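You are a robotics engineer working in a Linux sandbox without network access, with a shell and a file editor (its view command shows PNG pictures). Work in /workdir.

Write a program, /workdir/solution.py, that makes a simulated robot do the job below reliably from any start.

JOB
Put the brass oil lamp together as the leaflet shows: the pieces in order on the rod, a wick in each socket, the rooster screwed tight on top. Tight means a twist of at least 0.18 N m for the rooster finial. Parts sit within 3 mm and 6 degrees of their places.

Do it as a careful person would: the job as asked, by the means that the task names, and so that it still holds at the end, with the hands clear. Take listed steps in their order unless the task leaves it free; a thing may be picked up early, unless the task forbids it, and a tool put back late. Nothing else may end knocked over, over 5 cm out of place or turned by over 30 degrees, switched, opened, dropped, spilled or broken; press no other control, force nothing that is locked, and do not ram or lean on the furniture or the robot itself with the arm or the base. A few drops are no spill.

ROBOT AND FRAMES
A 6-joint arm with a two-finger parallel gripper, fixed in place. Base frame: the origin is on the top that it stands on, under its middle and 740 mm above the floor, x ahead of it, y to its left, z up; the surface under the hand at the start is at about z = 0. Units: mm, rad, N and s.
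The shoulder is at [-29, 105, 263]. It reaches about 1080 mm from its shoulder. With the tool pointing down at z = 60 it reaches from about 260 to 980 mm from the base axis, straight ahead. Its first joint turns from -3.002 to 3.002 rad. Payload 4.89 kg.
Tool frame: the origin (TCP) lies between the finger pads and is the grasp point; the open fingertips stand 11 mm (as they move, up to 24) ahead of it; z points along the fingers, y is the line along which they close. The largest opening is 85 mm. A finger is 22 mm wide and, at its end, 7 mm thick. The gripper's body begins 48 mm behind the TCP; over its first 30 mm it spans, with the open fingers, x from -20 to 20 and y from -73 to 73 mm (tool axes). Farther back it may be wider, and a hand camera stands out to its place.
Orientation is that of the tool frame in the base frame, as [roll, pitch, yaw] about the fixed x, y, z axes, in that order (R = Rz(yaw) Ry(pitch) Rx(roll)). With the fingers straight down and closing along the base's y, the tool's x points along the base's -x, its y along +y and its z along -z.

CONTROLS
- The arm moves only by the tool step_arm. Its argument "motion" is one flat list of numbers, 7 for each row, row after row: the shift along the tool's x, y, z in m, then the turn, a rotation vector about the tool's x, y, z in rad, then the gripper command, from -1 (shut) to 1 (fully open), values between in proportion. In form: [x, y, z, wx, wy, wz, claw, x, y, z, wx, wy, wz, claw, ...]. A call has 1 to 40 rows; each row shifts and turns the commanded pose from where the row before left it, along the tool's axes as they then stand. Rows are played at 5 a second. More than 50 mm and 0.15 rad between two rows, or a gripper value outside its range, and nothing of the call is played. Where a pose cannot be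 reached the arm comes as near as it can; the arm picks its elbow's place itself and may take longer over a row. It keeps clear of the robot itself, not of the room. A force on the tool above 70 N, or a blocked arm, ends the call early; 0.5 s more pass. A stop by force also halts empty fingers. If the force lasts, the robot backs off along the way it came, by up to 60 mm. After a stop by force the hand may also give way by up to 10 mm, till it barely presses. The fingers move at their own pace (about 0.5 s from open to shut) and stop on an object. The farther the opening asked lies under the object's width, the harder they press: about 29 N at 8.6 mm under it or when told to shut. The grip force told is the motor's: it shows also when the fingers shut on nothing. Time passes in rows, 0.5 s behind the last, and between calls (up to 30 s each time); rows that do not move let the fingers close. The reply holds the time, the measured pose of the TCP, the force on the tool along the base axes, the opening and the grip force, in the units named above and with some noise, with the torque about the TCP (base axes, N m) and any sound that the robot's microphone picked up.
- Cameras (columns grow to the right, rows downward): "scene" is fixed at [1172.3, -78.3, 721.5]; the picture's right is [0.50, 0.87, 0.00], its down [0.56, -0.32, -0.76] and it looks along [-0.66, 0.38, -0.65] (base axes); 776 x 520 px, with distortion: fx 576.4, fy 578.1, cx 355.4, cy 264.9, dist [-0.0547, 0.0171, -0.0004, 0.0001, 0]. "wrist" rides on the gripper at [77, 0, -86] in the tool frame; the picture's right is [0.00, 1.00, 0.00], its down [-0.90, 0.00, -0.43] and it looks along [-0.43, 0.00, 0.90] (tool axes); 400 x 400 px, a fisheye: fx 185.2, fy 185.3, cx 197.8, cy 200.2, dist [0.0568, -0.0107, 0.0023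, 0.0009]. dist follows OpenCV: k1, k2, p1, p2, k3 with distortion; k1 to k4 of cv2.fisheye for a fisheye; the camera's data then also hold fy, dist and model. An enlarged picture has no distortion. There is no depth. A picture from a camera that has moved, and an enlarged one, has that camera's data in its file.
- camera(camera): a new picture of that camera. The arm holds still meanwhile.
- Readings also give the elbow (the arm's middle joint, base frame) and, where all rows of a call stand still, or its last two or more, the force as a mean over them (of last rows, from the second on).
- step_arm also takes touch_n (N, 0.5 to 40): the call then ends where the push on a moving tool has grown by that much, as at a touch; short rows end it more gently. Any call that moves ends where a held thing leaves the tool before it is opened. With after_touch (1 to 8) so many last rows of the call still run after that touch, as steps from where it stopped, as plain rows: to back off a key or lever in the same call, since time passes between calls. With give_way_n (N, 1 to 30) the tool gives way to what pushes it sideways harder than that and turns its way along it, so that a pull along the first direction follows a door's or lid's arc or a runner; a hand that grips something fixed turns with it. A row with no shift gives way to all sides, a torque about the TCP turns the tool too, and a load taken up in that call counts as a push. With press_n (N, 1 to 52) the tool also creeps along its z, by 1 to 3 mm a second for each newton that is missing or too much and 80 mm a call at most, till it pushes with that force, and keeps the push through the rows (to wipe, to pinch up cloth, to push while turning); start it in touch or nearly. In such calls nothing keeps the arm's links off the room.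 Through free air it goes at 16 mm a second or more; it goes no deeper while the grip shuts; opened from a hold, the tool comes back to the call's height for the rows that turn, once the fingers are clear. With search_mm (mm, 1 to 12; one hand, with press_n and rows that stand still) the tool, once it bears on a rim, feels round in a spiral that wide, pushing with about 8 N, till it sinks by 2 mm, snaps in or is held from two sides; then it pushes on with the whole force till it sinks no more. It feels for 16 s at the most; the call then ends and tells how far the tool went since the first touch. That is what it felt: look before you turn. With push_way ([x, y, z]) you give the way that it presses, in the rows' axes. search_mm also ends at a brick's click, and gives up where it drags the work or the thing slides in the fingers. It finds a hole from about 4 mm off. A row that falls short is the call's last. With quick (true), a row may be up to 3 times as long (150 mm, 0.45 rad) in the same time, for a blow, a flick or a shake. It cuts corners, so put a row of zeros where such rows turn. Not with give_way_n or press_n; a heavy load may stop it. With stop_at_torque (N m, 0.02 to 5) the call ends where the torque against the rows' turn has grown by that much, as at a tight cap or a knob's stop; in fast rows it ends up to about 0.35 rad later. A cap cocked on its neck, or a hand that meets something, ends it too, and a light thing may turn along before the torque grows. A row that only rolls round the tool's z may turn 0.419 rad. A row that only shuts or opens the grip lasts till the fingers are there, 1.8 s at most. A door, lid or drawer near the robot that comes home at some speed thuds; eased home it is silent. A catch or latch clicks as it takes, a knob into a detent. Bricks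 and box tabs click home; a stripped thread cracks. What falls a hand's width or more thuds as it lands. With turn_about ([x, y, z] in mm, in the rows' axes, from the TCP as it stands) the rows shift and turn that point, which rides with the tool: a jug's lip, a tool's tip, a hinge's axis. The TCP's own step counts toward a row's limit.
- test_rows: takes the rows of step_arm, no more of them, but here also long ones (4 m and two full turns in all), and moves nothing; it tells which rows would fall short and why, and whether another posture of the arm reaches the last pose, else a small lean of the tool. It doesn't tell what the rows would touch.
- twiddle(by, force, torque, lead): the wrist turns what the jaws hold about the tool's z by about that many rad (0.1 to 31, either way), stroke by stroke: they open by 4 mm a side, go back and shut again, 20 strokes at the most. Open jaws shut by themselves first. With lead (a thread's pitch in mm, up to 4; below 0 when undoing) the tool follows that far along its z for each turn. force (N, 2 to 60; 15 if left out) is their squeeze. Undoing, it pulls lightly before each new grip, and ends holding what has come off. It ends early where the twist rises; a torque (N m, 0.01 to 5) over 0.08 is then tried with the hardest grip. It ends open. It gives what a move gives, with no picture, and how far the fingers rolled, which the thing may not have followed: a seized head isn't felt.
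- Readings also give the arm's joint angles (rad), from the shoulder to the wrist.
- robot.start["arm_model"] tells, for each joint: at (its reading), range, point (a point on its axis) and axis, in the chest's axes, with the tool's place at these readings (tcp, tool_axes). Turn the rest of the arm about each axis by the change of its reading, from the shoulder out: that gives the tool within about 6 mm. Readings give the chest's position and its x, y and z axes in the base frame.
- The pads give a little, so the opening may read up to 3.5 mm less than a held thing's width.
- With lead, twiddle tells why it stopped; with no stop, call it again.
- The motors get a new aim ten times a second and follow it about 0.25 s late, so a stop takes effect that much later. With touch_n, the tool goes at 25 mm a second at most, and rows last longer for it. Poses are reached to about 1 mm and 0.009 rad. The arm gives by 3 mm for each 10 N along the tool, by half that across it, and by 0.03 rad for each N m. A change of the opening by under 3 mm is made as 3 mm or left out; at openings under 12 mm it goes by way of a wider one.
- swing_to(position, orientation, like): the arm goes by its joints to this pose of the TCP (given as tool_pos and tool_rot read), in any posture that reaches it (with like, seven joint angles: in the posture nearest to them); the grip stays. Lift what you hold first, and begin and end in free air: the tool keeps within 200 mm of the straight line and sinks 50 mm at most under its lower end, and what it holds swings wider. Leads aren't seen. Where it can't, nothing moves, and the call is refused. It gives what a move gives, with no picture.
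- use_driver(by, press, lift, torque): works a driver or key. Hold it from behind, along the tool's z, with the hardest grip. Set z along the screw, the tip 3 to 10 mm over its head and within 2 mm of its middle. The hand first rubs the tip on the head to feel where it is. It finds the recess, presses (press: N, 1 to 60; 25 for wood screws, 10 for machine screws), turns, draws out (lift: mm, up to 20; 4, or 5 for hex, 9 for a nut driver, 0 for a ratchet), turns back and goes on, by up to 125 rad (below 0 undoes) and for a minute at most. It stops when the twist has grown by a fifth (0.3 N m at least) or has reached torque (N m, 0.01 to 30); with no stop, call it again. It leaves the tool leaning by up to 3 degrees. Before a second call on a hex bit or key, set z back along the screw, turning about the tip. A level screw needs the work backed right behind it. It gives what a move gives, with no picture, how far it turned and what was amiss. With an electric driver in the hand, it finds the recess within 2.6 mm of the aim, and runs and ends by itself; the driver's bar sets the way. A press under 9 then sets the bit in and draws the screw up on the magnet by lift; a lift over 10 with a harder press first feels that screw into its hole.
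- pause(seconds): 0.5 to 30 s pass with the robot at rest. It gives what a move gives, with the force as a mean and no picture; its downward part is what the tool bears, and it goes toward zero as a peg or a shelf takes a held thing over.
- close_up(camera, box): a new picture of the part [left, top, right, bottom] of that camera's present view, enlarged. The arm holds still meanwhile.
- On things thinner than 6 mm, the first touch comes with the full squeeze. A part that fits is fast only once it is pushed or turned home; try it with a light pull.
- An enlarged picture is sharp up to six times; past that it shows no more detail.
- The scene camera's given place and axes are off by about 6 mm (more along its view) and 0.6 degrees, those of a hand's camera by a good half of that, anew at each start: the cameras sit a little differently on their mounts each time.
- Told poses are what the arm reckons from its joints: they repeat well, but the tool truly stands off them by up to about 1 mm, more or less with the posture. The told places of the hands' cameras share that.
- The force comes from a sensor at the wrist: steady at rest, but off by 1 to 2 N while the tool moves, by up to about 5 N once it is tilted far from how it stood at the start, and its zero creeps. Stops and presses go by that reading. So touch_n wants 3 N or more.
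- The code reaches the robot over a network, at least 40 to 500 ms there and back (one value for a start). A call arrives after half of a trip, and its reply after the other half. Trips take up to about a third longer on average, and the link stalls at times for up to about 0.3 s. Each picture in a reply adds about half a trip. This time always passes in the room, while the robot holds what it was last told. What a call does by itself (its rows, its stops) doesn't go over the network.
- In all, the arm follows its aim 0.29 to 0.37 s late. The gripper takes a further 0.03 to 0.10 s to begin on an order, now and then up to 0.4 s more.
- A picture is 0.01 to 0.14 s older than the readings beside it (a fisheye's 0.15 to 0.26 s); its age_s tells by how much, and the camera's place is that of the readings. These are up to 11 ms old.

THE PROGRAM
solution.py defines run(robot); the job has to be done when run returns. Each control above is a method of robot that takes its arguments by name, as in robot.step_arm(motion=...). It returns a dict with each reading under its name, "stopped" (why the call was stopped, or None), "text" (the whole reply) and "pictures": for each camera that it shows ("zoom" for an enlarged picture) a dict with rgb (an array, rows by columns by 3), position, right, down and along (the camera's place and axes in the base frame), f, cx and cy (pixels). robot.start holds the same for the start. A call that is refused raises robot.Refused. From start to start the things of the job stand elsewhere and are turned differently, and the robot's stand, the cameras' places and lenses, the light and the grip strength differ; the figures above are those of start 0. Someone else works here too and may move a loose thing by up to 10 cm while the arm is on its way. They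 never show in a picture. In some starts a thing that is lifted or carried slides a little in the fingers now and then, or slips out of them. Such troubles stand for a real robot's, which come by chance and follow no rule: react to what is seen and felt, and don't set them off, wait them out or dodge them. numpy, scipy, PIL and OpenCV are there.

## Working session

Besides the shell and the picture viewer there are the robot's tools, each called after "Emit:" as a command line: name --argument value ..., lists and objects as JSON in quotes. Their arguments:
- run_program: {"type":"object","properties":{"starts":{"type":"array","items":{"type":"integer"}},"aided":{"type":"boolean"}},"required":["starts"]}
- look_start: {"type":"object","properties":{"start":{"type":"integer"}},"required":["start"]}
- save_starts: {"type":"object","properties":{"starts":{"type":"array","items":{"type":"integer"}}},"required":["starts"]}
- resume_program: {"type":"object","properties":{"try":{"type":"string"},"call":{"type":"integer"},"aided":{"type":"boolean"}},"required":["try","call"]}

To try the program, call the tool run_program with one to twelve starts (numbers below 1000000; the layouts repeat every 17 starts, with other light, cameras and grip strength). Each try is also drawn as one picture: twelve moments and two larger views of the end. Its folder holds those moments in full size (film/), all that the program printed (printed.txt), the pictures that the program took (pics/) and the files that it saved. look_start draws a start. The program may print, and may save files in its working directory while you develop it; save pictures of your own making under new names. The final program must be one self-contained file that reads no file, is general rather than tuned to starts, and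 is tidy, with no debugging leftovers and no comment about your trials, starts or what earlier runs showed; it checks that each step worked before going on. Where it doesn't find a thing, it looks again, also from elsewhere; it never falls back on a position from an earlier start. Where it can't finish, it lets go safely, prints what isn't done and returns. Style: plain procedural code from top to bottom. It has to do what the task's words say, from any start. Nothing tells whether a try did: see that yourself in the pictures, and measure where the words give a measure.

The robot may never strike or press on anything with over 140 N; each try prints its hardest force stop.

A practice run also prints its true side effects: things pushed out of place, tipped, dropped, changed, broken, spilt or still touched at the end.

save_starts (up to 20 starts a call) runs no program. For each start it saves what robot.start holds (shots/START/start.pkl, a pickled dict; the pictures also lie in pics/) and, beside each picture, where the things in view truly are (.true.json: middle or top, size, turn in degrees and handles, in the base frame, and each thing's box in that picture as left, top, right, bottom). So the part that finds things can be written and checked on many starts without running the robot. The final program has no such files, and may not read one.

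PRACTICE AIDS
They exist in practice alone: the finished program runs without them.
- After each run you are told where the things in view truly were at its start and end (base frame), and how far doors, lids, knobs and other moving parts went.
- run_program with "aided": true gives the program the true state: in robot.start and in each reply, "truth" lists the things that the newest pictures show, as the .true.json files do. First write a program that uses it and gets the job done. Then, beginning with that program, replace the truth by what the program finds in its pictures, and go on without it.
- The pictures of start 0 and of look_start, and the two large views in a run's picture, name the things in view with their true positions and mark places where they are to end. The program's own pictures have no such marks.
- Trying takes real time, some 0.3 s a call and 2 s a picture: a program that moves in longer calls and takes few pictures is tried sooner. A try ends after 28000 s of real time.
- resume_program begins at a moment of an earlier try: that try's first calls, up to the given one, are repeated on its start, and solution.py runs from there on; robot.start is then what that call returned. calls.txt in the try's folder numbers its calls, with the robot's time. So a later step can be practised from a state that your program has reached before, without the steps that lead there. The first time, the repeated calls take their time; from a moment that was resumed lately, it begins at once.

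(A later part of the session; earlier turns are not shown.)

```bash
cd /workdir && cat src/g_look.py
```

```text
# ---------------------------------------------------------------- looking round

def robot_mask(pic):
    """Where arm, hand and load may hide the room in a scene picture."""
    middles, radii, _ = robot_balls(here()[None], job.width, load_balls())
    mask = np.zeros(pic['brass'].shape, np.uint8)
    for middle, radius, pixel in zip(middles[0], radii, np.clip(project(pic, middles[0]), -4000, 4000)):
        cv2.circle(mask, (int(pixel[0]), int(pixel[1])), int((1.2 * radius + 14) * pixels_per_mm(pic, middle)), 1, -1)
    return mask > 0


def contours(mask):
    """The outlines of a mask's patches, the largest first."""
    found = cv2.findContours(mask.astype(np.uint8), cv2.RETR_EXTERNAL, cv2.CHAIN_APPROX_NONE)[0]
    return sorted(found, key=cv2.contourArea, reverse=True)


def filled(pic, *outlines):
    return cv2.drawContours(np.zeros(pic['brass'].shape, np.uint8), outlines, -1, 1, -1)


def opened(mask, radius):
    """The mask without its specks and thin lines."""
    return cv2.morphologyEx(mask.astype(np.uint8), cv2.MORPH_OPEN, disc(radius))


def map_wall(pic, wall, table):
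    """Add the masks of wall with leaflet and of the table to the map, and find the lines along which they meet."""
    steps = np.arange(-MAP_SPAN, MAP_SPAN, MAP_CELL) + MAP_CELL / 2
    cells = np.stack(np.meshgrid(steps, steps, [0.0], indexing='ij'), -1)[:, :, 0]
    pixels = project(pic, cells)
    job.wall = cv2.morphologyEx(job.wall | sample(wall, pixels), cv2.MORPH_CLOSE, disc(12))
    outside, inside = (cv2.distanceTransform(part, cv2.DIST_L2, 5) for part in (1 - job.wall, job.wall))
    job.wall_gap = MAP_CELL * (outside - inside)
    job.table = job.table | sample(table, pixels) * in_picture(pic, pixels)
    edge, top = cells[(inside == 1) & (cv2.dilate(job.table, disc(2)) > 0)], cells[job.table > 0]
    if len(edge) > 40:
        normals = heading(np.radians(np.arange(0, 360, 0.5)))
        offsets, backs = normals @ edge.T, np.percentile(normals @ top.T, 0.2, axis=1)
        best = np.exp(-((offsets - backs[:, None] + 5) / 12) ** 2).sum(1).argmax()
        job.wall_normal, job.wall_front, job.table_middle = normals[best], backs[best], np.median(top, 0)
        front = offsets[best][np.abs(offsets[best] - job.wall_front - 220) < 100]
        job.leaflet_front = np.percentile(front, 80) + 8 if len(front) > 20 else job.wall_front + 320


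def map_rack(pic, wood):
    """Cover the wick rack with cylinders."""
    rack = []
    for contour in contours(wood)[:4]:
        box = cv2.minAreaRect(on_plane(pic, contour[:, 0], 7)[:, :2].astype(np.float32))
        if 20 < min(box[1]) < 100 and max(box[1]) < 230:
            corners = np.roll(cv2.boxPoints(box), int(box[1][0] < box[1][1]), 0)
            ends = (corners[0] + corners[1]) / 2, (corners[2] + corners[3]) / 2
            rack += [(x, y, min(box[1]) / 2 + 3, 14) for x, y in np.linspace(*ends, 10)[1:-1]]
            rack += [(x, y, 3, 14) for x, y in corners]
    job.rack = rack or job.rack


def map_room():
    """Take a scene picture, and note from it where table, wall, leaflet and wick rack are."""
    job.scene = prepared(job.robot.camera(camera='scene')['pictures']['scene'], 'scene')
    pic, free = job.scene, ~robot_mask(job.scene)
    pic['brass'] &= free
    bare, pale = (contours(opened(pic[colour] & free, 2)) for colour in ('bare', 'pale'))
    if not bare:
        raise Trouble('the scene camera does not show the table')
    least = cv2.contourArea(bare[0]) / 50
    bare, pale = ([patch for patch in patches if cv2.contourArea(patch) >= least] for patches in (bare, pale))
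    map_wall(pic, filled(pic, *pale), filled(pic, *bare))
    map_rack(pic, pic['wood'] & free & filled(pic, cv2.convexHull(np.vstack(bare))))


def park():
    """Take the arm out of the scene camera's view, high above everything."""
    now = here()
    tilt = now[4] if job.held else 0.0
    bearings = np.clip(azimuth_of(job.table_middle[:2] - BASE_AXIS) + np.arange(-1.5, 1.6, 0.3), -1.5, 2.0)
    poses = np.array([np.r_[BASE_AXIS + far * heading(bearing)[:2], 400, bearing + np.pi, tilt]
                      for far in (380, 520, 640) for bearing in bearings])
    middles, radii, _ = robot_balls(poses, job.width, load_balls())
    off_middle = np.linalg.norm(project(job.scene, middles) - [job.scene['cx'], job.scene['cy']], axis=2)
    sizes = (radii / np.linalg.norm(middles - job.scene['position'], axis=2)) ** 2
    cost = (sizes * np.exp(-(off_middle / 240) ** 2)).sum(1) + 1e-5 * np.linalg.norm(poses[:, :3] - now[:3], axis=1)
    cost[gaps(poses, job.width, obstacles()).min(1) < 20] += 100
    roomy = wall_gap(middles).min(1) > 150
    travel(poses[np.argmin(cost + ~roomy)])


def calibrate_wrist():
    """Correct the hand camera's place by the finger pads, whose own place is known."""
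    pads = SimpleNamespace(solid=[], lines=pad_lines(job.width))
    pic = close_up('wrist', np.vstack(placed(pads.lines, job.place, job.axes)), 6)
    points, normals, _ = zip(*visible_edges(pic, pads, job.place, job.axes))
    points, normals = np.vstack(points)[::2], np.vstack(normals)[::2]
    sight = (job.place - pic['position']) / np.linalg.norm(job.place - pic['position'])
    steps = np.arange(-9, 9.1, 0.4)
    shifts = np.stack(np.meshgrid(steps, steps, steps[::5]), -1).reshape(-1, 3)
    shifts = shifts @ [pic['right'], np.cross(sight, pic['right']), sight]
    pixels = project(pic, points + shifts[:, None])
    change = np.linalg.norm(sample(pic['smooth'], pixels + 1.5 * normals)
                            - sample(pic['smooth'], pixels - 1.5 * normals), axis=2)
    shift = shifts[(change / (change + 25)).mean(1).argmax()]
    place, axes, share = fit(pic, pads, job.place + shift, job.axes, freedom_of(3 * np.eye(3), [0.01 * sight]), 1.0)
    if share < 0.5:
        return False
    back = axes.T @ job.axes
    job.wrist_place = back @ (job.wrist_place - job.axes.T @ (place - job.place))
    job.wrist_axes = back @ job.wrist_axes
    return True


def evidence_of(pic):
    return (pic['brass'] - 0.6 * pic['bare'] - 0.4 * (pic['bare'] | pic['pale'] | pic['wood'])).astype(np.float32)


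def patches_on_table(pic, brass):
    """The outlines of the brass patches that stand on the table within reach."""
    patches = []
    for contour in contours(brass)[:60]:
        middle = on_plane(pic, contour[:, 0].mean(0), 12)
        scale, mask = pixels_per_mm(pic, middle), filled(pic, contour)
        around = (cv2.dilate(mask, disc(2 + 2 * scale)) > 0) & ~(pic['brass'] | pic['wood'])
        if (mask.sum() > 45 * scale ** 2 and np.linalg.norm(middle[:2]) < 1300 and wall_gap(middle) > -15
                and pic['bare'][around].sum() > 0.35 * around.sum()):
            patches.append(contour)
    return patches


def is_round(kind, axes):
    """Whether the thing looks the same however it is turned on the table."""
    return not kind.period and abs(axes[2, 2]) > 0.99


def tip_share(kind, place, axes):
    """How much of a wick's white tip the last close-up shows where it would be."""
    if kind is not WICK:
        return 0.0
    return max(share_of('pale', place + shift + WICK_TIP @ axes.T) for shift in [0, *ring(1.5, 0, 6)])


def guesses(pic, evidence, pixels):
    """For each kind and way to rest, the place and axes in which its silhouette best covers a patch."""
    scale = pixels_per_mm(pic, on_plane(pic, pixels.mean(0), 12))
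    span = np.ptp(pixels, axis=0).max() / scale / 2 + 4
    for kind in [job.lamp_kind, *job.loose_kinds]:
        for rest in kind.rests if kind.name in job.may_lie else kind.rests[:1]:
            matches = []
            for yaw in [0] if is_round(kind, rest) else np.arange(0, kind.period or 2 * np.pi, FIFTH / 5):
                axes = turned(yaw * UP) @ rest
                points = kind.points @ axes.T
                middle = points.mean(0)
                spread = on_plane(pic, pixels, middle[2] - points[:, 2].min())
                place = (spread.min(0) + spread.max(0)) / 2 - middle
                if np.ptp(project(pic, place + points), axis=0).max() > 4 * span * scale:
                    break
                area, _, place = match(pic, evidence, kind, place, axes, span)
                matches.append((area + 50 * tip_share(kind, place, axes), place, kind, axes))
            yield from sorted(matches, key=lambda found: -found[0])[:1]


def is_expected(thing):
    return any(old.kind is thing.kind and np.linalg.norm(old.middle - thing.middle) < 20 for old in job.things)


def recognise(pic, evidence, contour):
    """The thing that best explains a brass patch, or None.

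    Some pieces look alike from straight above, so the hand camera leans to what was seen there before.
    """
    mask, things = filled(pic, contour) > 0, []
    for _, place, kind, axes in sorted(guesses(pic, evidence, contour[:, 0]), key=lambda found: -found[0])[:5]:
        _, agreement, place = match(pic, evidence, kind, place, axes, 10)
        sight = place - pic['position']
        freedom = freedom_of([*np.diag([4, 4, 0.3]), 0.01 * sight], [] if is_round(kind, axes) else [0.2 * UP])
        fitted, axes, share = fit(pic, kind, place, axes, freedom, 2.5 + np.ptp(kind.points[:, 0]) / 40)
        thing = make_thing(kind, fitted + sight * (place - fitted)[2] / sight[2], axes)
        thing.worth = share * max(agreement, 0) ** 0.5 * silhouette(pic, thing.parts)[mask].mean() ** 0.15
        thing.worth *= 1 + 0.4 * tip_share(kind, place, axes)
        things.append(thing)
    lean = 0.3 if pic['camera'] == 'wrist' else 0.0
    return max((thing for thing in things if thing.worth > 0.3),
               key=lambda thing: thing.worth + lean * is_expected(thing), default=None)


def as_numbered(axes):
    """The lamp looks the same after a fifth of a turn: the axes that keep the numbering of its sockets."""
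    return turned((job.lamp_yaw + wrap(azimuth_of(axes[:, 0]) - job.lamp_yaw, FIFTH)) * UP)


def wholly_in(pic, thing):
    return in_picture(pic, project(pic, np.vstack(thing.parts))).mean() > 0.95


def take_stock(pic):
    """Bring the list of things up to date from a close-up."""
    evidence, found = evidence_of(pic), []
    scale = pixels_per_mm(pic, on_plane(pic, np.array(pic['brass'].shape[::-1]) / 2, 0))
    brass = cv2.morphologyEx(pic['brass'].astype(np.uint8), cv2.MORPH_CLOSE, disc(2 * scale))
    if pic['camera'] == 'scene':
        brass[robot_mask(pic)] = 0
    forget_vanished(pic)
    for thing in job.things:
        if in_picture(pic, project(pic, thing.middle), -200) and not wholly_in(pic, thing):
            brass[cv2.dilate(silhouette(pic, thing.parts), disc(2 * scale)) > 0] = 0
    for _ in range(20):
        patches = patches_on_table(pic, opened(brass, 1.5 * scale))
        if not patches:
            break
        thing, mask = recognise(pic, evidence, patches[0]), filled(pic, patches[0])
        if thing and wholly_in(pic, thing) and (thing.worth > 0.5 or in_picture(pic, patches[0], 2).all()):
            mask = cv2.dilate(silhouette(pic, thing.parts), disc(2 * scale))
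            found.append(thing)
            if thing.kind is job.lamp_kind:
                thing.axes = as_numbered(thing.axes)
        brass[mask > 0], evidence[mask > 0] = 0, 0
    for thing in found:
        enter(thing)


def enter(new):
    """Put a thing on the list in place of what was thought to be there, unless that was seen better."""
    rivals = [old for old in job.things if np.linalg.norm(old.middle - new.middle) < 25
              or old.kind is new.kind and not old.worth and np.linalg.norm(old.middle - new.middle) < 130]
    if all(old.kind is new.kind or old.worth < new.worth + 0.2 for old in rivals):
        forget(*rivals)
        job.things.append(new)


def forget(*things):
    job.things = [thing for thing in job.things if not any(thing is gone for gone in things)]


def forget_vanished(pic):
    """Drop the things from the list in whose place the picture shows the bare table."""
    for thing in job.things:
        mask = silhouette(pic, thing.parts) > 0
        if in_picture(pic, project(pic, thing.middle), 2) and mask.any() and pic['bare'][mask].mean() > 0.6:
            forget(thing)


def survey():
    """Find the things on the table with the scene camera."""
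    park()
    map_room()
    forget_vanished(job.scene)
    patches = [on_plane(job.scene, contour[:, 0], 12) for contour in patches_on_table(job.scene, job.scene['brass'])]
    while patches:
        pic = close_up('scene', patches.pop(0), 55)
        take_stock(pic)
        patches = [points for points in patches if not in_picture(pic, project(pic, points), 25).all()]
```

```bash
cd /workdir && cat src/h_pick.py
```

```text
# ---------------------------------------------------------------- finding and taking

def listed(kind):
    return [thing for thing in job.things if thing.kind is kind]


def known(kind):
    return [thing for thing in listed(kind) if thing.worth > 0]


def doubt(*things):
    """The things have to be looked for again; till then the arm still keeps clear of their places."""
    for thing in things:
        thing.worth = 0.0


def lamp():
    return find(job.lamp_kind)


def look_from_above(spot):
    """Look down on a spot of the table with the hand camera, if the arm can get there."""
    tilt = here()[4] if job.held else 0.3
    sight = np.array([77.0, 0.0, -86.0])
    options = [[pose_with(sight, spot + 60 * heading(azimuth) + 360 * UP, azimuth, tilt)] for azimuth in AZIMUTHS]
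    if merits(options, job.width, obstacles()).max() > 10:
        travel(choose(options, job.width, obstacles(), 'look')[0])
        take_stock(close_up('wrist', spot[None], 200))


def find(kind):
    """The surest and nearest thing of a kind.  If none is known, look for it with the one camera and then the other."""
    if not known(kind):
        survey()
    if not known(kind) and len(job.may_lie) < len(KINDS):
        job.may_lie = {other.name for other in KINDS}
        survey()
    if not known(kind):
        steps = np.arange(-1100, 1101, 220.0)
        spots = [np.array([x, y, 0.0]) for x in steps for y in steps if 250 < np.hypot(x, y) < 1150]
        for spot in sorted(spots, key=lambda spot: np.linalg.norm(spot - job.table_middle))[:16]:
            if not known(kind) and wall_gap(spot) > 0:
                look_from_above(spot)
    if not known(kind):
        raise Trouble(f'no {kind.name} is to be seen')
    return max(known(kind), key=lambda thing: thing.worth - np.linalg.norm(thing.place[:2] - job.place[:2]) / 2000)


def inspect(kind, plan):
    """Go over a thing and look until it is where it was thought to be.

    plan gives, for a thing, the poses from over it down to it and the fingers' opening.
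    """
    for _ in range(6):
        thing = find(kind)
        doubt(thing)
        poses, opening = plan(thing)
        travel(poses[0], opening)
        take_stock(close_up('wrist', thing.middle[None], 110))
        seen = [new for new in known(kind) if np.linalg.norm(new.middle - thing.middle) < 12]
        if seen:
            return seen[0]
    raise Trouble(f'the hand camera does not find the {kind.name}')


def spun(kind, axes):
    """The axes, and for a dish also those of its other turns round its bore."""
    return [axes @ turned(share * FIFTH * UP) for share in ((0, -0.2, 0.2, -0.4, 0.4) if kind.period == FIFTH else (0,))]


def check_place(thing, slack=3.0, rise=0.2):
    """A thing as a close look with the hand camera shows it; its worth tells how clearly it does."""
    pic = close_up('wrist', np.vstack(thing.parts), 6 + slack)
    freedom = freedom_of(np.diag([2, 2, rise]), [] if is_round(thing.kind, thing.axes) else [0.1 * UP])
    fits = [fit(pic, thing.kind, thing.place, axes, freedom, slack) for axes in spun(thing.kind, thing.axes)]
    best = max(fits, key=lambda found: found[2])
    if best[2] < 0.6:
        fits += [fit(pic, thing.kind, thing.place + shift, best[1], freedom, slack / 2) for shift in ring(slack, 0, 6)]
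    return make_thing(thing.kind, *max(fits, key=lambda found: found[2]))


def check_held():
    """Look how the thing sits between the fingers now.  It counts as shifted only if that fits clearly better."""
    held = job.held
    pic = close_up('wrist', np.vstack(placed(held.parts, job.place, job.axes)), 8)
    x, y, z = job.axes.T
    place, axes = job.place + job.axes @ held.place, job.axes @ held.axes
    sight = (place - pic['position']) / np.linalg.norm(place - pic['position'])
    best = fit(pic, held.kind, place, axes, freedom_of([y, np.cross(sight, y)]), 1.2)
    freedom = freedom_of([3 * x, 0.5 * y, 3 * z], [0.02 * x, 0.1 * y, 0.02 * z, 0.1 * axes[:, 2]])
    starts = [(place, axes, 2)] + [(place, other, 6) for other in spun(held.kind, axes)]
    if best[2] < 0.5:
        pads = job.place + (fingertip_reach(job.width) - 8) * z
        swings = [turned(angle * y) for angle in (-0.4, -0.2, 0.2, 0.4)]
        starts += [(pads + swing @ (place - pads), swing @ axes, 4) for swing in swings]
        starts += [(place - drop * UP, axes, 4) for drop in (4, 8, 12)]
    fits = [best] + [fit(pic, held.kind, *start, freedom, slack) for *start, slack in starts]
    doubts = [0.1 + 0.01 * np.linalg.norm((new - place)[:2]) + 0.5 * np.linalg.norm((new_axes - axes)[:, 2])
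              for new, new_axes, _ in fits[1:]]
    place, axes, share = fits[np.argmax([found[2] - doubt for found, doubt in zip(fits, [0, *doubts])])]
    if share < 0.3:
        held.worth = 0.0
        raise Trouble(f'the {held.kind.name} does not sit in the fingers as it should')
    job.held = make_thing(held.kind, job.axes.T @ (place - job.place), job.axes.T @ axes)


def stands(thing):
    return thing.axes[2, 2] > 0.9


def grip_width(thing):
    return (thing.kind.grip if stands(thing) else thing.kind.lying_grip)[0]


def with_rises(pose):
    return np.array([shifted(pose, rise * UP) for rise in RISES])


def grip_poses(thing, azimuth, tilt):
    """Poses down to the grip of a standing thing.  A tilted hand takes it with the pads' low corners."""
    width, height = thing.kind.grip
    side = np.clip(2.3 * tilt, -0.8, 0.8)
    height += 10.5 * (1 - abs(side)) * abs(np.sin(tilt))
    return with_rises(pose_with(pad_corner(width, side), thing.place + height * UP, azimuth, tilt))


def grip_azimuths(thing):
    """The sides from which the fingers can close on a thing."""
    if is_round(thing.kind, thing.axes) or stands(thing) and thing.kind is not ROOSTER:
        return AZIMUTHS
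    return azimuth_of(thing.axes[:, 0 if stands(thing) else 2]) + np.array([0, np.pi])


def grip_options(thing, tilts):
    """Lists of poses down to a grip from which the thing can be held upright."""
    if stands(thing):
        return [grip_poses(thing, azimuth, tilt) for tilt in tilts for azimuth in grip_azimuths(thing)]
    width, along, under = thing.kind.lying_grip
    corner = thing.place + along * thing.axes[:, 2] - under * thing.axes[:, 1] * thing.axes[2, 1]
    corner[2] = max(corner[2], 2.0)
    toward_top = AZIMUTHS if is_round(thing.kind, thing.axes) else grip_azimuths(thing)[:1]
    return [with_rises(pose_with(pad_corner(width), corner, azimuth, LEAN)) for azimuth in toward_top]


def fetch_options(thing):
    """Lists of poses down to any grip that will do to bring the thing to a better place."""
    if stands(thing):
        return grip_options(thing, FETCH_TILTS)
    width, along, under = thing.kind.lying_grip
    middle, options = thing.place + (along - under) * thing.axes[:, 2], []
    for tilt in FETCH_TILTS:
        height = max(middle[2], 2 + 9 * np.cos(tilt) + 10.5 * abs(np.sin(tilt)))
        options += [with_rises(pose_with(pad_corner(width, 0) - 9 * UP, np.r_[middle[:2], height], azimuth, tilt))
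                    for azimuth in grip_azimuths(thing)]
    return options


def plan_grip(thing, tilts):
    """The best poses from over a thing down to its grip, and the fingers' opening."""
    opening, cylinders, options = grip_width(thing) + 16, obstacles(thing), grip_options(thing, tilts)
    merit = merits(options, opening, cylinders).max()
    if merit < 16 and merits(fetch_options(thing), opening, cylinders).max() > merit + 6:
        options = fetch_options(thing)
    return choose(options, opening, cylinders, f'take the {thing.kind.name}'), opening


def grasp(thing, poses, opening):
    """From over a thing, go down to the last of the poses, take hold of it and lift it a little."""
    name, width = thing.kind.name, grip_width(thing)
    travel(poses[0], opening)
    slide(poses[-3], touch_n=TOUCH)
    bias = None if job.reply['stopped'] else settle(poses[-1], pad_corner(width), RISES[-2] * UP, touch_n=TOUCH)
    doubt(thing)
    if bias is None:
        job.failed_grips.append(poses[-1])
        raise Trouble(f'the hand met something on its way down to the {name}')
    seen = check_place(thing, rise=1.0 if thing.kind.period == FIFTH else 0.2)
    if seen.worth < 0.3:
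        raise Trouble(f'the {name} is not between the open fingers')
    goal = shifted(poses[-1], (seen.place - thing.place) * [1, 1, 0])
    if np.linalg.norm(goal - poses[-1]) > 0.7:
        slide(goal + bias, touch_n=TOUCH)
    place, axes = job.axes.T @ (seen.place - job.place), job.axes.T @ seen.axes
    grip(SHUT)
    if abs(job.width - width + 1) > 4:
        width = job.width
        grip(opening)
        raise Trouble(f'the fingers closed to {width:.0f} mm on the {name}')
    axes = turned(np.cross(axes[:, 2], axes[:, 2] * [1, 0, 1])) @ axes
    job.held, job.held_width = make_thing(thing.kind, place * [1, 0, 1], axes), job.width
    job.taken_tilt = poses[-1, 4]
    forget(thing)
    move_by(22 * UP, step=8)
    check_held()


def upright_pose(place, azimuth):
    """The pose in which the held thing stands upright on a place."""
    axis = job.held.axes[:, 2]
    return pose_with(job.held.place, place, azimuth, np.arctan2(-axis[0], -axis[2]))


def let_go():
    """Open the fingers a little and draw them back along their length."""
    job.held = None
    grip(job.held_width + 12)
    move_by(-BACK_OFF * job.axes[:, 2], step=12)


def resting_pose(spot, azimuth, tilt):
    """The pose in which the held thing, or else the fingers, just reach the table at a spot."""
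    pose = pose_with(job.held.middle, spot, azimuth, tilt)
    points = np.vstack([*job.held.parts, pad_corner(job.width, 1), pad_corner(job.width, -1)])
    return shifted(pose, -(pose[2] + (points @ tool_axes(pose)[2]).min()) * UP)


def free_spots():
    """Spots on the table that the scene camera has seen empty, the nearest first."""
    steps = np.arange(-800, 801, 40.0)
    spots = np.stack(np.meshgrid(steps, steps, [0.0]), -1).reshape(-1, 3)
    pixels = project(job.scene, spots[:, None] + ring(45, 0, 8))
    free = (sample(job.scene['bare'].astype(np.uint8), pixels) > 0).all(1) & in_picture(job.scene, pixels, 10).all(1)
    far = np.linalg.norm(spots[:, :2] - BASE_AXIS, axis=1)
    free &= (far > 380) & (far < 760) & (wall_gap(spots) > 150)
    for x, y, radius, top in obstacles():
        free &= np.hypot(spots[:, 0] - x, spots[:, 1] - y) > radius + 70 + min(top, 150) / 2
    return sorted(spots[free], key=lambda spot: np.linalg.norm(spot[:2] - job.place[:2]))


def held_at(pose):
    """The held thing as it would be with the hand in a pose."""
    axes = tool_axes(pose)
    return make_thing(job.held.kind, pose[:3] + axes @ job.held.place, axes @ job.held.axes)


def plan_put_down(tilt):
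    """A free spot and the poses down to it, such that the hand has room to take the thing again."""
    opening, cylinders = job.width + 16, obstacles()
    for spot in free_spots()[:90:3]:
        options = [with_rises(resting_pose(spot, azimuth, tilt)) for azimuth in AZIMUTHS[::2]]
        merit = merits(options, opening, cylinders)
        for k in np.argsort(-merit)[:(merit > 22).sum()]:
            thing = held_at(options[k][-1])
            held, job.held = job.held, None
            again, job.held = merits(grip_options(thing, thing.kind.tilts[:1]), opening, cylinders).max(), held
            if again > 22:
                return spot, options[k]
    raise Trouble(f'there is no free spot for the {job.held.kind.name}')


def tilt_to_rest():
    """The hand's tilt in which the held thing comes to rest upright, or else on its side, or else as it lay."""
    upright = upright_pose(np.zeros(3), 0.0)[4]
    if abs(wrap(upright - job.taken_tilt)) < 0.9:
        return upright
    tilts = [upright + np.arccos(rest[2, 2]) for rest in job.held.kind.rests if job.taken_tilt == LEAN]
    return next((max(tilt, LOW_TILT) for tilt in tilts if LOW_TILT - 0.7 < tilt < LEAN), job.taken_tilt)


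def put_down():
    """Set the held thing on a free spot of the table."""
    spot, poses = plan_put_down(tilt_to_rest())
    tilt = poses[0, 4]
    travel(poses[1])
    slide(poses[2])
    if stands(held_at(poses[2])) and job.held.worth:
        check_held()
        tilt = np.clip(upright_pose(spot, 0.0)[4], -1.15, 0.85)
    goal = resting_pose(spot, poses[0][3], tilt)
    slide(shifted(goal, 12 * UP), step=10, touch_n=TOUCH)
    slide(shifted(goal, -12 * UP), step=1.5, touch_n=4)
    job.things.append(held_at(here()))
    let_go()


def draw_clear():
    """Take the held thing out from under the rim of the lamp's dish."""
    thing = held_at(here())
    points = np.vstack(thing.parts)
    for stand in listed(job.lamp_kind):
        short = max(radius + 8 - np.linalg.norm(points[:, :2] - (x, y), axis=1).min()
                    for x, y, radius, top in stand.cylinders if top > points[:, 2].min())
        if short > 0:
            move_by(short * heading(azimuth_of(thing.middle - stand.place)), step=8, touch_n=TOUCH)


def pick_up(kind, tilts):
    """Take a thing of the kind as it stands upright; one that lies or is hard to get at is first moved."""
    for _ in range(6):
        if job.held:
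            put_down()
        thing = inspect(kind, lambda seen: plan_grip(seen, tilts))
        grasp(thing, *plan_grip(thing, tilts))
        draw_clear()
        if stands(thing) and job.taken_tilt in tilts:
            return
    raise Trouble(f'the {kind.name} does not stay upright')
```

```bash
cd /workdir && cat src/i_build.py
```

```text
# ---------------------------------------------------------------- building the lamp

def set_lamp(place, axes):
    """Note where the lamp stands."""
    job.things = [thing for thing in job.things if thing.kind.name != 'lamp']
    job.things.append(make_thing(job.lamp_kind, place * [1, 1, 0], axes))
    job.lamp_yaw = azimuth_of(axes[:, 0])


def seated(piece):
    """The piece as it stands in its place on the rod."""
    return make_thing(piece, lamp().place * [1, 1, 0] + piece.seat * UP, lamp().axes)


def plan_look(foot):
    options = [[np.r_[foot.place + 30 * heading(azimuth) + 290 * UP, azimuth, 0.2]] for azimuth in AZIMUTHS]
    return choose(options, FULL_OPENING, obstacles(), 'look at the foot'), FULL_OPENING


def calibrate_scene():
    """Correct the scene camera's aim by where the hand camera sees the foot, and map the room anew."""
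    before, after = (foot.middle - job.scene['position'] for foot in (lamp(), inspect(FOOT, plan_look)))
    turn = np.cross(before, after) / (before @ after)
    if np.linalg.norm(turn) < 0.04:
        job.scene_turn = turned(turn) @ job.scene_turn
    job.things, job.wall, job.table = known(FOOT), 0 * job.wall, 0 * job.table
    map_room()
    survey()


def socket_place(stand, index):
    return stand.place + LARGE_DISH.seat * UP + stand.axes @ five_times(SOCKET)[index]


def socket_options(stand, index, tilts):
    """Lists of poses that take a wick down into a socket of the lamp."""
    wick = make_thing(WICK, socket_place(stand, index), np.eye(3))
    outward = azimuth_of(wick.place - stand.place)
    return [grip_poses(wick, outward + turn, tilt) for tilt in tilts for turn in np.arange(-0.75, 0.8, 0.15)]


def round_socket(stand, index):
    """The obstacles for a hand that works at one socket: the lamp's stem, the other wicks, and all else."""
    stem = [(x, y, radius, top) for x, y, radius, top in stand.cylinders
            if top > LARGE_DISH.seat + 20 and np.hypot(*stand.place[:2] - (x, y)) < 3]
    wicks = [(*socket_place(stand, other)[:2], 6, LARGE_DISH.seat + 40) for other in range(5) if other != index]
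    return obstacles(lamp()) + stem + wicks


def room_at_socket(stand, index, tilts):
    return merits(socket_options(stand, index, tilts), 28, round_socket(stand, index)).max()


def rooms_at_sockets(place):
    """For each turn of the large dish on a lamp at a place, the room at the socket that is hardest to get at."""
    stands = [make_thing(lamp_with(PIECES[:3]), place, turned(yaw * UP)) for yaw in DISH_YAWS]
    return np.array([min(room_at_socket(stand, index, WICK.tilts[:2]) for index in range(5)) for stand in stands])


def room_round_lamp(place):
    """The room for the hand at the piece or socket that is hardest to get at, with the lamp growing on a place."""
    rooms = [rooms_at_sockets(place).max() - 17]
    for count, piece in enumerate([*PIECES, ROOSTER]):
        cylinders = STAND + make_thing(lamp_with(PIECES[:count]), place, np.eye(3)).cylinders
        for thing in known(piece):
            room = merits(grip_options(thing, piece.tilts), grip_width(thing) + 16, cylinders).max()
            if room < 16:
                room = merits(fetch_options(thing), grip_width(thing) + 16, cylinders).max()
            rooms.append(room)
    return min(rooms)


def make_room():
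    """If the arm would not get at a piece or a socket, slide the lamp's foot a little aside by the rod."""
    foot = lamp()
    room = room_round_lamp(foot.place)
    if room > 0 or job.foot_moved:
        return
    places = [place for place in foot.place + ring(FOOT_SHIFT, 0, 8) if wall_gap(place) > 80
              and all(np.hypot(place[0] - x, place[1] - y) > radius + 72 for x, y, radius, _ in obstacles(foot))]
    rooms = [room_round_lamp(place) for place in places]
    if max(rooms, default=room) < room + 5:
        return
    shift, rod = places[np.argmax(rooms)] - foot.place, foot.cylinders[:1]
    poses = choose(grip_options(foot, [0.66]), 36, obstacles(foot) + rod, 'take the rod')
    travel(poses[0], 36)
    if not slide(poses[-1], touch_n=TOUCH):
        raise Trouble('the rod is not between the open fingers')
    grip(SHUT)
    job.held_width, job.foot_moved = job.width, True
    slide(shifted(poses[-1], shift), step=4)
    set_lamp(foot.place + shift, foot.axes)
    let_go()
    inspect(FOOT, plan_look)


def sight_rod(guess, low, high):
    """An upright plane through the hand camera and the dark rod, as its level normal and offset, or None."""
    pic = close_up('wrist', guess + np.outer([low, high], UP), 18)
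    toward = (guess - pic['position']) * [1, 1, 0]
    across = np.cross(UP, toward) / np.linalg.norm(toward)
    offsets = np.arange(-240, 241) / 10
    pixels = project(pic, guess + offsets[:, None] * across + np.linspace(low, high, 40)[:, None, None] * UP)
    strip = sample(pic['smooth'], pixels).sum(2)
    slope = np.median((strip[:, 4:] - strip[:, :-4]) / (strip[:, 4:] + strip[:, :-4] + 10), 0)
    slope = np.pad(slope * in_picture(pic, pixels[:, 2:-2]).all(0), 2)
    falls, rises = (cv2.dilate(sign * slope[None], np.ones((1, 9)))[0] for sign in (-1, 1))
    score = np.minimum(falls[:-80], rises[80:]) * (np.percentile(strip[:, 40:-40], 25, axis=0) < 200)
    middle = score.argmax() + 40
    if score.max() < 0.03:
        return None
    edges = []
    for sign in (-1, 1):
        near = np.clip(middle + 40 * sign + np.arange(-9, 10), 0, len(offsets) - 1)
        weight = np.maximum(sign * slope[near] - (sign * slope[near]).max() / 2, 0)
        edges.append(offsets[near] @ weight / weight.sum())
    normal = np.cross(UP, toward + np.mean(edges) * across)
    normal /= np.linalg.norm(normal)
    return normal[:2], normal @ pic['position']


def locate_rod(pose):
    """Find the rod from two sides while the held piece hovers over it in the pose."""
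    guess = lamp().place * [1, 1, 0]
    high = min(ROD_TOP - 17, ROD_TOP + HOVER - 0.65 * np.abs(job.held.kind.points[:, :2]).max())
    low = max(high - 25, job.held.kind.seat + 1)
    planes = []
    for side in (-1, 1):
        slide(shifted(pose, 32 * side * tool_axes(pose)[:, 1]), step=16)
        planes.append(sight_rod(guess, low, high))
    if None not in planes:
        place = np.r_[np.linalg.solve(*map(np.array, zip(*planes))), 0.0]
        if np.linalg.norm(place - guess) < 25:
            set_lamp(place, lamp().axes)
            return True
    doubt(*known(job.lamp_kind))
    return False


def azimuth_at_rod(piece):
    """The side from which the hand has most room to take the held piece down the rod."""
    azimuths = AZIMUTHS
    if piece.period == FIFTH:
        spout = tool_axes(upright_pose(np.zeros(3), 0.0)) @ job.held.axes[:, 0]
        yaws = job.dish_yaws if piece is LARGE_DISH else [job.lamp_yaw]
        azimuths = [yaw + k * FIFTH - azimuth_of(spout) for yaw in yaws for k in range(5)]
    rod = lamp().place * [1, 1, 0]
    heights = np.linspace(ROD_TOP + 45, piece.seat, 6)
    options = [[upright_pose(rod + height * UP, azimuth) for height in heights] for azimuth in azimuths]
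    others = [cylinder for cylinder in obstacles() if np.linalg.norm(cylinder[:2] - rod[:2]) > 3]
    return choose(options, job.width + 12, others, f'put the {piece.name} on the rod')[0, 3]


def on_rod(height, azimuth):
    """The pose in which the held thing has its base at a height on the rod's axis."""
    return upright_pose(lamp().place * [1, 1, 0] + height * UP, azimuth)


def thread_on(piece):
    """Bring the held piece over the rod and a little way down it.  Gives the arm's bias there."""
    for attempt in range(6):
        azimuth = azimuth_at_rod(piece)
        travel(on_rod(ROD_TOP + HOVER + 30, azimuth))
        check_held()
        if not locate_rod(on_rod(ROD_TOP + HOVER, azimuth)):
            move_by(30 * UP)
            continue
        check_held()
        offset = (0, 0, 1.8, -1.8, 3.5, -3.5)[attempt] * heading(azimuth)
        bias = settle(shifted(on_rod(ROD_TOP + 3, azimuth), offset), job.held.place, 16 * UP, touch_n=TOUCH)
        if bias is not None:
            free, bias = job.force, shifted(bias, offset)
            for push in (TOUCH, 2 * TOUCH):
                if slide(on_rod(ROD_TOP - 11, azimuth) + bias, step=2.5, touch_n=push):
                    return azimuth, shifted(bias, 0.2 * (job.force - free) * [1, 1, 0])
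                if held_at(here()).place[2] > ROD_TOP - 3:
                    break
                bias = shifted(bias, 0.3 * (job.force - free) * [1, 1, 0])
        move_by(20 * UP, step=8)
    raise Trouble(f'the {piece.name} does not go over the rod')


def lower(piece, azimuth, bias):
    """Take the held piece down the rod till it rests on the others, and let it go."""
    if held_at(here()).place[2] > piece.seat + 8:
        slide(on_rod(piece.seat + 6, azimuth) + bias, step=5, touch_n=15)
    slide(on_rod(piece.seat - 2, azimuth) + bias, step=1.5, touch_n=TOUCH)
    let_go()


def seen_on_rod(piece, slack=3.0):
    """The piece as the hand camera shows it in its place on the rod, or None."""
    seen = check_place(seated(piece), slack, rise=2)
    hides_rod = share_of('brass', seen.place + np.outer(np.arange(0, 5, 0.5), UP)) > 0.5
    return seen if seen.worth > 0.35 and abs(seen.place[2] - piece.seat) < 2.5 and hides_rod else None


def face(options):
    """With open fingers, stop short of the best of several grips, from where the hand camera sees the place."""
    options = [[shifted(poses[-1], -80 * tool_axes(poses[-1])[:, 2])] for poses in options]
    travel(choose(options, FULL_OPENING, obstacles(), 'look at the lamp')[0], FULL_OPENING)


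def look_on_rod(piece):
    """Go and see whether the piece is in its place on the rod."""
    face(grip_options(seated(piece), piece.tilts[:1]))
    return seen_on_rod(piece, 6.0)


def set_on_stack(piece, azimuth, bias):
    """Lower the held piece onto the others.  Gives it as it is then seen there."""
    lower(piece, azimuth, bias)
    seen = seen_on_rod(piece) or look_on_rod(piece)
    if seen is None:
        raise Trouble(f'the {piece.name} is not seen in its place on the rod')
    return seen


def spout_error(small_dish):
    return wrap(azimuth_of(small_dish.axes[:, 0]) - job.lamp_yaw, FIFTH)


def line_up_spouts(seen):
    """Turn the small dish on the rod till its spouts lie over those of the large one."""
    for _ in range(4):
        if not locate_dish():
            raise Trouble('the large dish is not seen on the rod')
        if abs(spout_error(seen)) < 0.045:
            return
        azimuth = here()[3]
        grasp(seen, grip_poses(seen, azimuth, SMALL_DISH.tilts[0]), grip_width(seen) + 16)
        lifted = held_at(here())
        azimuth -= spout_error(lifted)
        slide(upright_pose(lifted.place, azimuth))
        seen = set_on_stack(SMALL_DISH, azimuth, np.zeros(5))
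    raise Trouble('the spouts of the dishes do not line up')


def mount(piece):
    """Take a piece from the table and set it down on the others on the rod."""
    if piece is LARGE_DISH:
        rooms = rooms_at_sockets(lamp().place)
        job.dish_yaws = DISH_YAWS[rooms > rooms.max() - 4]
    seen = look_on_rod(piece) if job.lost_at_lamp else None
    if seen is None:
        pick_up(piece, piece.tilts)
        seen = set_on_stack(piece, *thread_on(piece))
    if piece is SMALL_DISH:
        line_up_spouts(seen)
    axes = seen.axes if piece is LARGE_DISH else lamp().axes
    job.lamp_kind = lamp_with(PIECES[:PIECES.index(piece) + 1])
    set_lamp(seen.place, axes)
    job.loose_kinds.remove(piece)


def locate_dish():
    """Look at the large dish from close by and note where the lamp stands."""
    seen = check_place(seated(LARGE_DISH), 5)
    if seen.worth < 0.3:
        doubt(*known(job.lamp_kind))
        return False
    set_lamp(seen.place, as_numbered(seen.axes))
    return True


def feel_into_socket(goal):
    """Lower the held wick to the pose; where it meets the socket's rim, try a little nearer and farther."""
    bias = settle(shifted(goal, 13 * UP), job.held.place, 14 * UP, touch_n=TOUCH)
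    for offset in () if bias is None else (0, 2.2, -2.2, 4.4, -4.4):
        pose = shifted(goal, offset * heading(goal[3])) + bias
        if offset:
            play([shifted(aimed(), 4 * UP), shifted(pose, 14 * UP)])
        slide(shifted(pose, -3 * UP), step=2, touch_n=TOUCH)
        if here()[2] < goal[2] + 4:
            return True
    return False


def wick_stands(index):
    """Whether the hand camera shows a wick's white tip upright over the socket."""
    socket = socket_place(lamp(), index)
    close_up('wrist', socket + WICK_TIP, 16)
    return tip_share(WICK, socket, np.eye(3)) > 0.7


def look_in_socket(index):
    """Go and see whether a wick stands in the socket."""
    face(socket_options(lamp(), index, WICK.tilts))
    if not locate_dish():
        raise Trouble('the large dish is not seen on the rod')
    return wick_stands(index)


def bring_wick(index):
    """Lower the held wick into a socket and let it go."""
    for _ in range(4):
        tilt, stand = upright_pose(np.zeros(3), 0.0)[4], lamp()
        poses = choose(socket_options(stand, index, [tilt]), 28, round_socket(stand, index), 'reach the socket')
        travel(poses[0])
        check_held()
        slide(poses[1])
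        if locate_dish() and feel_into_socket(upright_pose(socket_place(lamp(), index), poses[0, 3])):
            return let_go()
        move_by(40 * UP, step=8)
    raise Trouble('the wick does not go into its socket')


def set_wick(index):
    """Take a wick from the table and stand it in a socket."""
    if job.lost_at_lamp and look_in_socket(index):
        return
    rooms = np.array([room_at_socket(lamp(), index, [tilt]) for tilt in WICK.tilts])
    if rooms.max() < -4:
        raise Trouble('the hand has no room at the socket')
    pick_up(WICK, [tilt for tilt, room in zip(WICK.tilts, rooms) if room > rooms.max() - 6])
    bring_wick(index)
    if not wick_stands(index) and not look_in_socket(index):
        raise Trouble('the wick is not seen in its socket')


def keep_wick(index):
    """After a mishap, see that the socket still has its wick."""
    if job.wicks_in_doubt and not look_in_socket(index):
        set_wick(index)
```

```bash
cd /workdir && cat src/j_screw.py src/z_run.py; cat exp/dev.py exp/r6.py
```

```text
# ---------------------------------------------------------------- the rooster

def azimuth_for(last_joint):
    """The azimuth in which the upright hand over the rod has its last joint at an angle."""
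    return solve_arm(np.r_[lamp().place + ROD_TOP * UP, 0, 0][None])[0][0, 0] + np.pi - last_joint


def screw(pose, centre, angle, step=0.12, **stops):
    """Turn the hand clockwise from a pose round the upright through a centre.  Gives the pose that it ends in."""
    turns = np.linspace(0, -angle, int(abs(angle) / step) + 2)[1:]
    poses = [np.r_[centre + turned(turn * UP) @ (pose[:3] - centre), pose[3] + turn, pose[4]] for turn in turns]
    return poses[-1] if play(poses, **stops) else here()


def locate_cone(pose):
    """Find the top of the stack from two sides while the rooster hovers over it in the pose."""
    places = []
    for side in (-1, 1):
        slide(shifted(pose, 32 * side * tool_axes(pose)[:, 1]), step=16)
        seen = seen_on_rod(CONE, 3.0 if places else 6.0)
        if seen:
            places.append(seen.place)
            set_lamp(np.mean(places, 0), lamp().axes)
    if not places:
        doubt(lamp())
    return bool(places)


def thread_catches():
    """Turn the rooster on the rod's end, and back if it jams.  Tells whether it then resists a light pull."""
    pose = shifted(aimed(), -2 * UP)
    centre = held_at(pose).place
    turned_to = screw(pose, centre, 4.2, stop_at_torque=0.2)
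    if job.reply['stopped']:
        screw(turned_to, centre, -((pose[3] + 0.2 - turned_to[3]) % (2 * np.pi)))
    height = job.place[2]
    move_by(10 * UP, step=1, touch_n=6)
    return job.place[2] < height + 2.5


def start_rooster():
    """Take the rooster from the table and start it on the rod's thread."""
    pick_up(ROOSTER, ROOSTER.tilts)
    for offset in (0, 2, -2):
        azimuth = azimuth_for(-2.7)
        travel(on_rod(ROD_TOP + HOVER + 30, azimuth))
        check_held()
        across, _, down = job.held.place - (ROOSTER.grip[1] + fingertip_reach(job.width)) * UP
        if abs(across) > 3 or down > 8 or abs(job.held.axes[0, 2]) > 0.06:
            raise Trouble('the rooster has shifted between the fingers')
        if not locate_cone(on_rod(ROD_TOP + HOVER + 10, azimuth)):
            continue
        goal = shifted(on_rod(ROD_TOP + 9, azimuth), offset * heading(azimuth))
        bias = settle(goal, job.held.place, 13 * UP, touch_n=TOUCH)
        if bias is not None and not slide(shifted(goal, -22 * UP) + bias, step=1, touch_n=4) and thread_catches():
            return release_rooster()
        move_by(30 * UP, step=8)
    raise Trouble('the rooster does not catch on the thread')


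def release_rooster():
    """Open the fingers so wide that they can turn round the rooster, and note how it stands."""
    forget(*listed(ROOSTER))
    job.things.append(make_thing(ROOSTER, seated(ROOSTER).place, turned(here()[3] * UP)))
    job.held = None
    grip(WIDE)


def fork_rooster():
    """Turn the open hand back round the rooster, take out the arm's error, and close the fingers loosely on it."""
    first = azimuth_for(-2.2)
    azimuth = first - (first - azimuth_of(known(ROOSTER)[0].axes[:, 0])) % np.pi
    pose = pose_with(pad_corner(FORK, 0), seated(ROOSTER).place + 30 * UP, azimuth, 0.0)
    travel(pose, WIDE)
    job.aim_place = job.aim_place + 0.7 * (job.place - job.aim_place)
    play([pose], FORK, rest=3)
    return pose


def run_rooster_down():
    """Turn the rooster by half turns till it meets the cone bead.  The loose fingers do not push the lamp about."""
    for _ in range(20):
        pose = fork_rooster()
        screw(pose, pose[:3], pose[3] - azimuth_for(1.3), 0.09, stop_at_torque=0.1)
        is_down = job.reply['stopped']
        release_rooster()
        if is_down:
            return
    raise Trouble('the rooster does not come down on the cone bead')


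def tighten_rooster():
    """Press on the rooster, which keeps the foot from turning, and turn it by small steps till it is tight."""
    free_force, free_twist = job.force, job.reply['wrist_torque'][2]
    for _ in range(8):
        pose = shifted(fork_rooster(), -4 * UP)
        grip(SHUT)
        if abs(job.width - ROOSTER.grip[0]) > 3:
            grip(WIDE)
            raise Trouble('the rooster is not found between the fingers')
        twists, tight = [0.0] * 6, False
        while not tight and solve_arm(pose[None])[0][0, 5] < 2.6:
            pose = shifted(pose, 0.1 * (job.force - free_force) * [1, 1, 0])
            pose = screw(pose, pose[:3], 0.07 if twists[-1] > 0.12 else 0.2, rest=3)
            twists.append(job.reply['wrist_torque'][2] - free_twist)
            tight = np.mean(twists[-2:]) > TIGHT or min(twists[-6:]) > FIRM
        release_rooster()
        if tight:
            return move_by(70 * UP)
    raise Trouble('the rooster does not come tight')


# ---------------------------------------------------------------- the job

def begin(robot):
    """Set up what the program knows, from the readings and pictures of the start."""
    job.robot, job.wrist = robot, robot.start['pictures']['wrist']
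    note(robot.start)
    job.aim_place, job.aim_axes, job.opening = job.place, job.axes, FULL_OPENING
    job.told_place = job.wrist_place = job.axes.T @ (job.wrist['position'] - job.place)
    job.told_axes = job.wrist_axes = job.axes.T @ camera_axes(job.wrist)
    job.scene_turn, job.table_hues = np.eye(3), {'scene': [], 'wrist': []}
    job.things, job.rack, job.failed_grips, job.held = [], [], [], None
    job.wall = job.table = np.zeros((2 * MAP_SPAN // MAP_CELL,) * 2, np.uint8)
    job.wall_gap, job.table_middle = np.full(job.wall.shape, 500.0), job.place * [1, 1, 0]
    job.wall_normal, job.wall_front, job.leaflet_front = np.zeros(3), -MAP_SPAN, MAP_SPAN
    job.lamp_kind, job.lamp_yaw, job.loose_kinds = FOOT, 0.0, list(KINDS)
    job.may_lie = {ROOSTER.name}
    job.lost_at_lamp = job.wicks_in_doubt = job.calibrated = job.foot_moved = False


def look_round():
    """Find the things, and correct both cameras."""
    slide(np.r_[job.place[:2], 400, here()[3:]])
    map_room()
    survey()
    job.calibrated = job.calibrated or calibrate_wrist()
    if not job.calibrated:
        travel(plan_look(lamp())[0][0])
        job.calibrated = calibrate_wrist()
    if not job.calibrated:
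        raise Trouble('the hand camera does not show the finger pads')
    calibrate_scene()


def recover(trouble):
    """Get the hand clear after a step has gone wrong, and look round if something has fallen."""
    at_lamp = any(np.linalg.norm(thing.place[:2] - job.place[:2]) < 110 for thing in listed(job.lamp_kind))
    job.lost_at_lamp = job.lost_at_lamp or at_lamp and job.held is None
    job.wicks_in_doubt |= LARGE_DISH not in job.loose_kinds and (at_lamp or isinstance(trouble, Dropped))
    if isinstance(trouble, Dropped):
        grip(job.held_width + 12)
    rise = ROD_TOP + 25 - held_at(here()).place[2] if job.held and at_lamp else np.clip(330 - job.place[2], 0, 60)
    move_by(max(rise, 0) * UP, step=10, touch_n=15)
    if job.held:
        put_down()
    if isinstance(trouble, Dropped):
        survey()


def attempt(step, *arguments):
    """Do a step, several times if need be.  Tells whether it worked."""
    trouble, job.lost_at_lamp = None, False
    for _ in range(8):
        try:
            if trouble:
                recover(trouble)
            step(*arguments)
            return True
        except (Trouble, job.robot.Refused) as error:
            print(f'Trouble: {error}.')
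            trouble = error
    attempt_to_rest(trouble)
    return False


def attempt_to_rest(trouble):
    """Put down what the hand holds and take the arm away."""
    for _ in range(3):
        try:
            recover(trouble)
            return park()
        except (Trouble, job.robot.Refused) as error:
            trouble = error


def steps_of_job():
    pieces = [(f'put the {piece.name} on the rod', mount, piece) for piece in PIECES]
    wicks = [(f'stand a wick in socket {index + 1}', set_wick, index) for index in range(5)]
    checks = [(f'see to the wick in socket {index + 1}', keep_wick, index) for index in range(5)]
    return [('find the parts', look_round), ('make room round the foot', make_room),
            *pieces[:3], *wicks, *pieces[3:5], *checks, *pieces[5:],
            ('start the rooster on the thread', start_rooster), ('screw the rooster down', run_rooster_down),
            ('turn the rooster tight', tighten_rooster), *checks, ('take the hand away', park)]


def run(robot):
    begin(robot)
    steps = steps_of_job()
    for number, (_, *step) in enumerate(steps):
        if not attempt(*step):
            print('Not done: ' + '; '.join(text for text, *_ in steps[number:]) + '.')
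            return
    print('The lamp is assembled and the rooster is tight.')
import builtins, pickle, time, sys, traceback, os
np.set_printoptions(precision=2,suppress=True,linewidth=200)
def _who():
    f=sys._getframe(2); n=[]
    while f and len(n)<3:
        if f.f_code.co_name not in ('send','move_by','play','f','<genexpr>','<lambda>','_fit','slide'): n.append(f.f_code.co_name)
        f=f.f_back
    return '<'.join(n[:2])
class Rec:
    def __init__(s,robot): s.r=robot; s.start=robot.start; s.log=[('start',{},robot.start)]; s.Refused=robot.Refused; s.out=open('trace.txt','w')
    def say(s,*a): builtins.print(len(s.log)-1,*a,file=s.out,flush=True)
    def __getattr__(s,name):
        def f(**k):
            out=getattr(s.r,name)(**k); s.log.append((name,k,pickle.loads(pickle.dumps(out))))
            if 'tool_pos' in out:
                s.say(name,_who(),'t',out['time_s'],'n',len(k.get('motion',[]))//7,np.array(out['tool_pos']),'err',(np.array(out['tool_pos'])-(sys._getframe(1).f_locals['place'] if sys._getframe(1).f_code.co_name=='send' else job.aim_place)).round(1),'F',np.array(out.get('mean force',out['contact_force'])).round(1),'T',np.array(out['wrist_torque']),'w',out['gripper_width'],out['stopped'] or '',out.get('sound',''),[l for l in out['text'].split('\n') if 'sound' in l or 'hear' in l or 'leant' in l] or '')
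            return out
        return f
    def save(s): pickle.dump(s.log,open('log.pkl','wb'))
_fit0=fit
def fit(pic,kind,place,axes,freedom,slack=3.0):
    r=_fit0(pic,kind,place,axes,freedom,slack); w=_who()
    if 'recognise' not in w:
        job.robot.say('  fit',w,getattr(kind,'name','pads'),r[0],'d',r[0]-place,'turn',(Rotation.from_matrix(r[1]@axes.T).as_rotvec()*57.3).round(1),'share',round(r[2],2))
        im=np.ascontiguousarray(pic['rgb'][...,::-1]).copy()
        for P,N,b in visible_edges(pic,kind,r[0],r[1]):
            for u,v in project(pic,P).round().astype(int): im[v,u]=(255,0,255)
        cv2.imwrite(f'fit_{len(job.robot.log)-1:04d}_{slack:g}.jpg',im[::-1,::-1])
    return r
_rec0=recognise
def recognise(pic,ev,mask):
    r=_rec0(pic,ev,mask); job.robot.say('  rec',pic['camera'],*((r.kind.name,r.middle.round(1),round(r.worth,2)) if r else ('none',on_plane(pic,mask[:,0].mean(0),12).round()))); return r
def checkpoint(name):
    d={k:v for k,v in vars(job).items() if k!='robot'}
    pickle.dump((d,PIECES,WICK,ROOSTER,FOOT),open(f'ck_{len(job.robot.log)-1:04d}.pkl','wb')); job.robot.say('CHECKPOINT',name)
def restore(robot,path):
    d=pickle.load(open(path,'rb'))[0]; K={k.name:k for k in [*PIECES,WICK,ROOSTER,FOOT]}
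    kind=lambda k:K.get(k.name,k)
    def thing(t):
        n=make_thing(kind(t.kind),t.place,t.axes); n.worth=t.worth; return n
    vars(job).update(d); job.robot=robot; n=len(KINDS)-len(job.loose_kinds); K['lamp']=job.lamp_kind=lamp_with(PIECES[:n]) if n else FOOT
    job.things=[thing(t) for t in job.things]; job.held=job.held and thing(job.held)
    job.loose_kinds=[kind(k) for k in job.loose_kinds]
    if 'tool_pos' in robot.start:
        told=job.place; note(robot.start)
        if np.linalg.norm(told-job.place)>1.5: robot.say('RESUMED ELSEWHERE',job.place-told); job.aim_place=job.aim_place+job.place-told
_run,_attempt,_print,_share=run,attempt,print,share_of
def print(*a,**k):
    _print(len(job.robot.log)-1,*a,**k); job.robot.say('PRINT',*a)
def share_of(c,p):
    r=_share(c,p); job.robot.say('  share',_who(),c,round(float(r),2)); return r
def attempt(step,*a):
    checkpoint(step.__name__+' '+' '.join(str(getattr(x,'name',x)) for x in a)); return _attempt(step,*a)
def run(robot):
    robot=Rec(robot)
    try: _run(robot)
    finally: robot.save()
```

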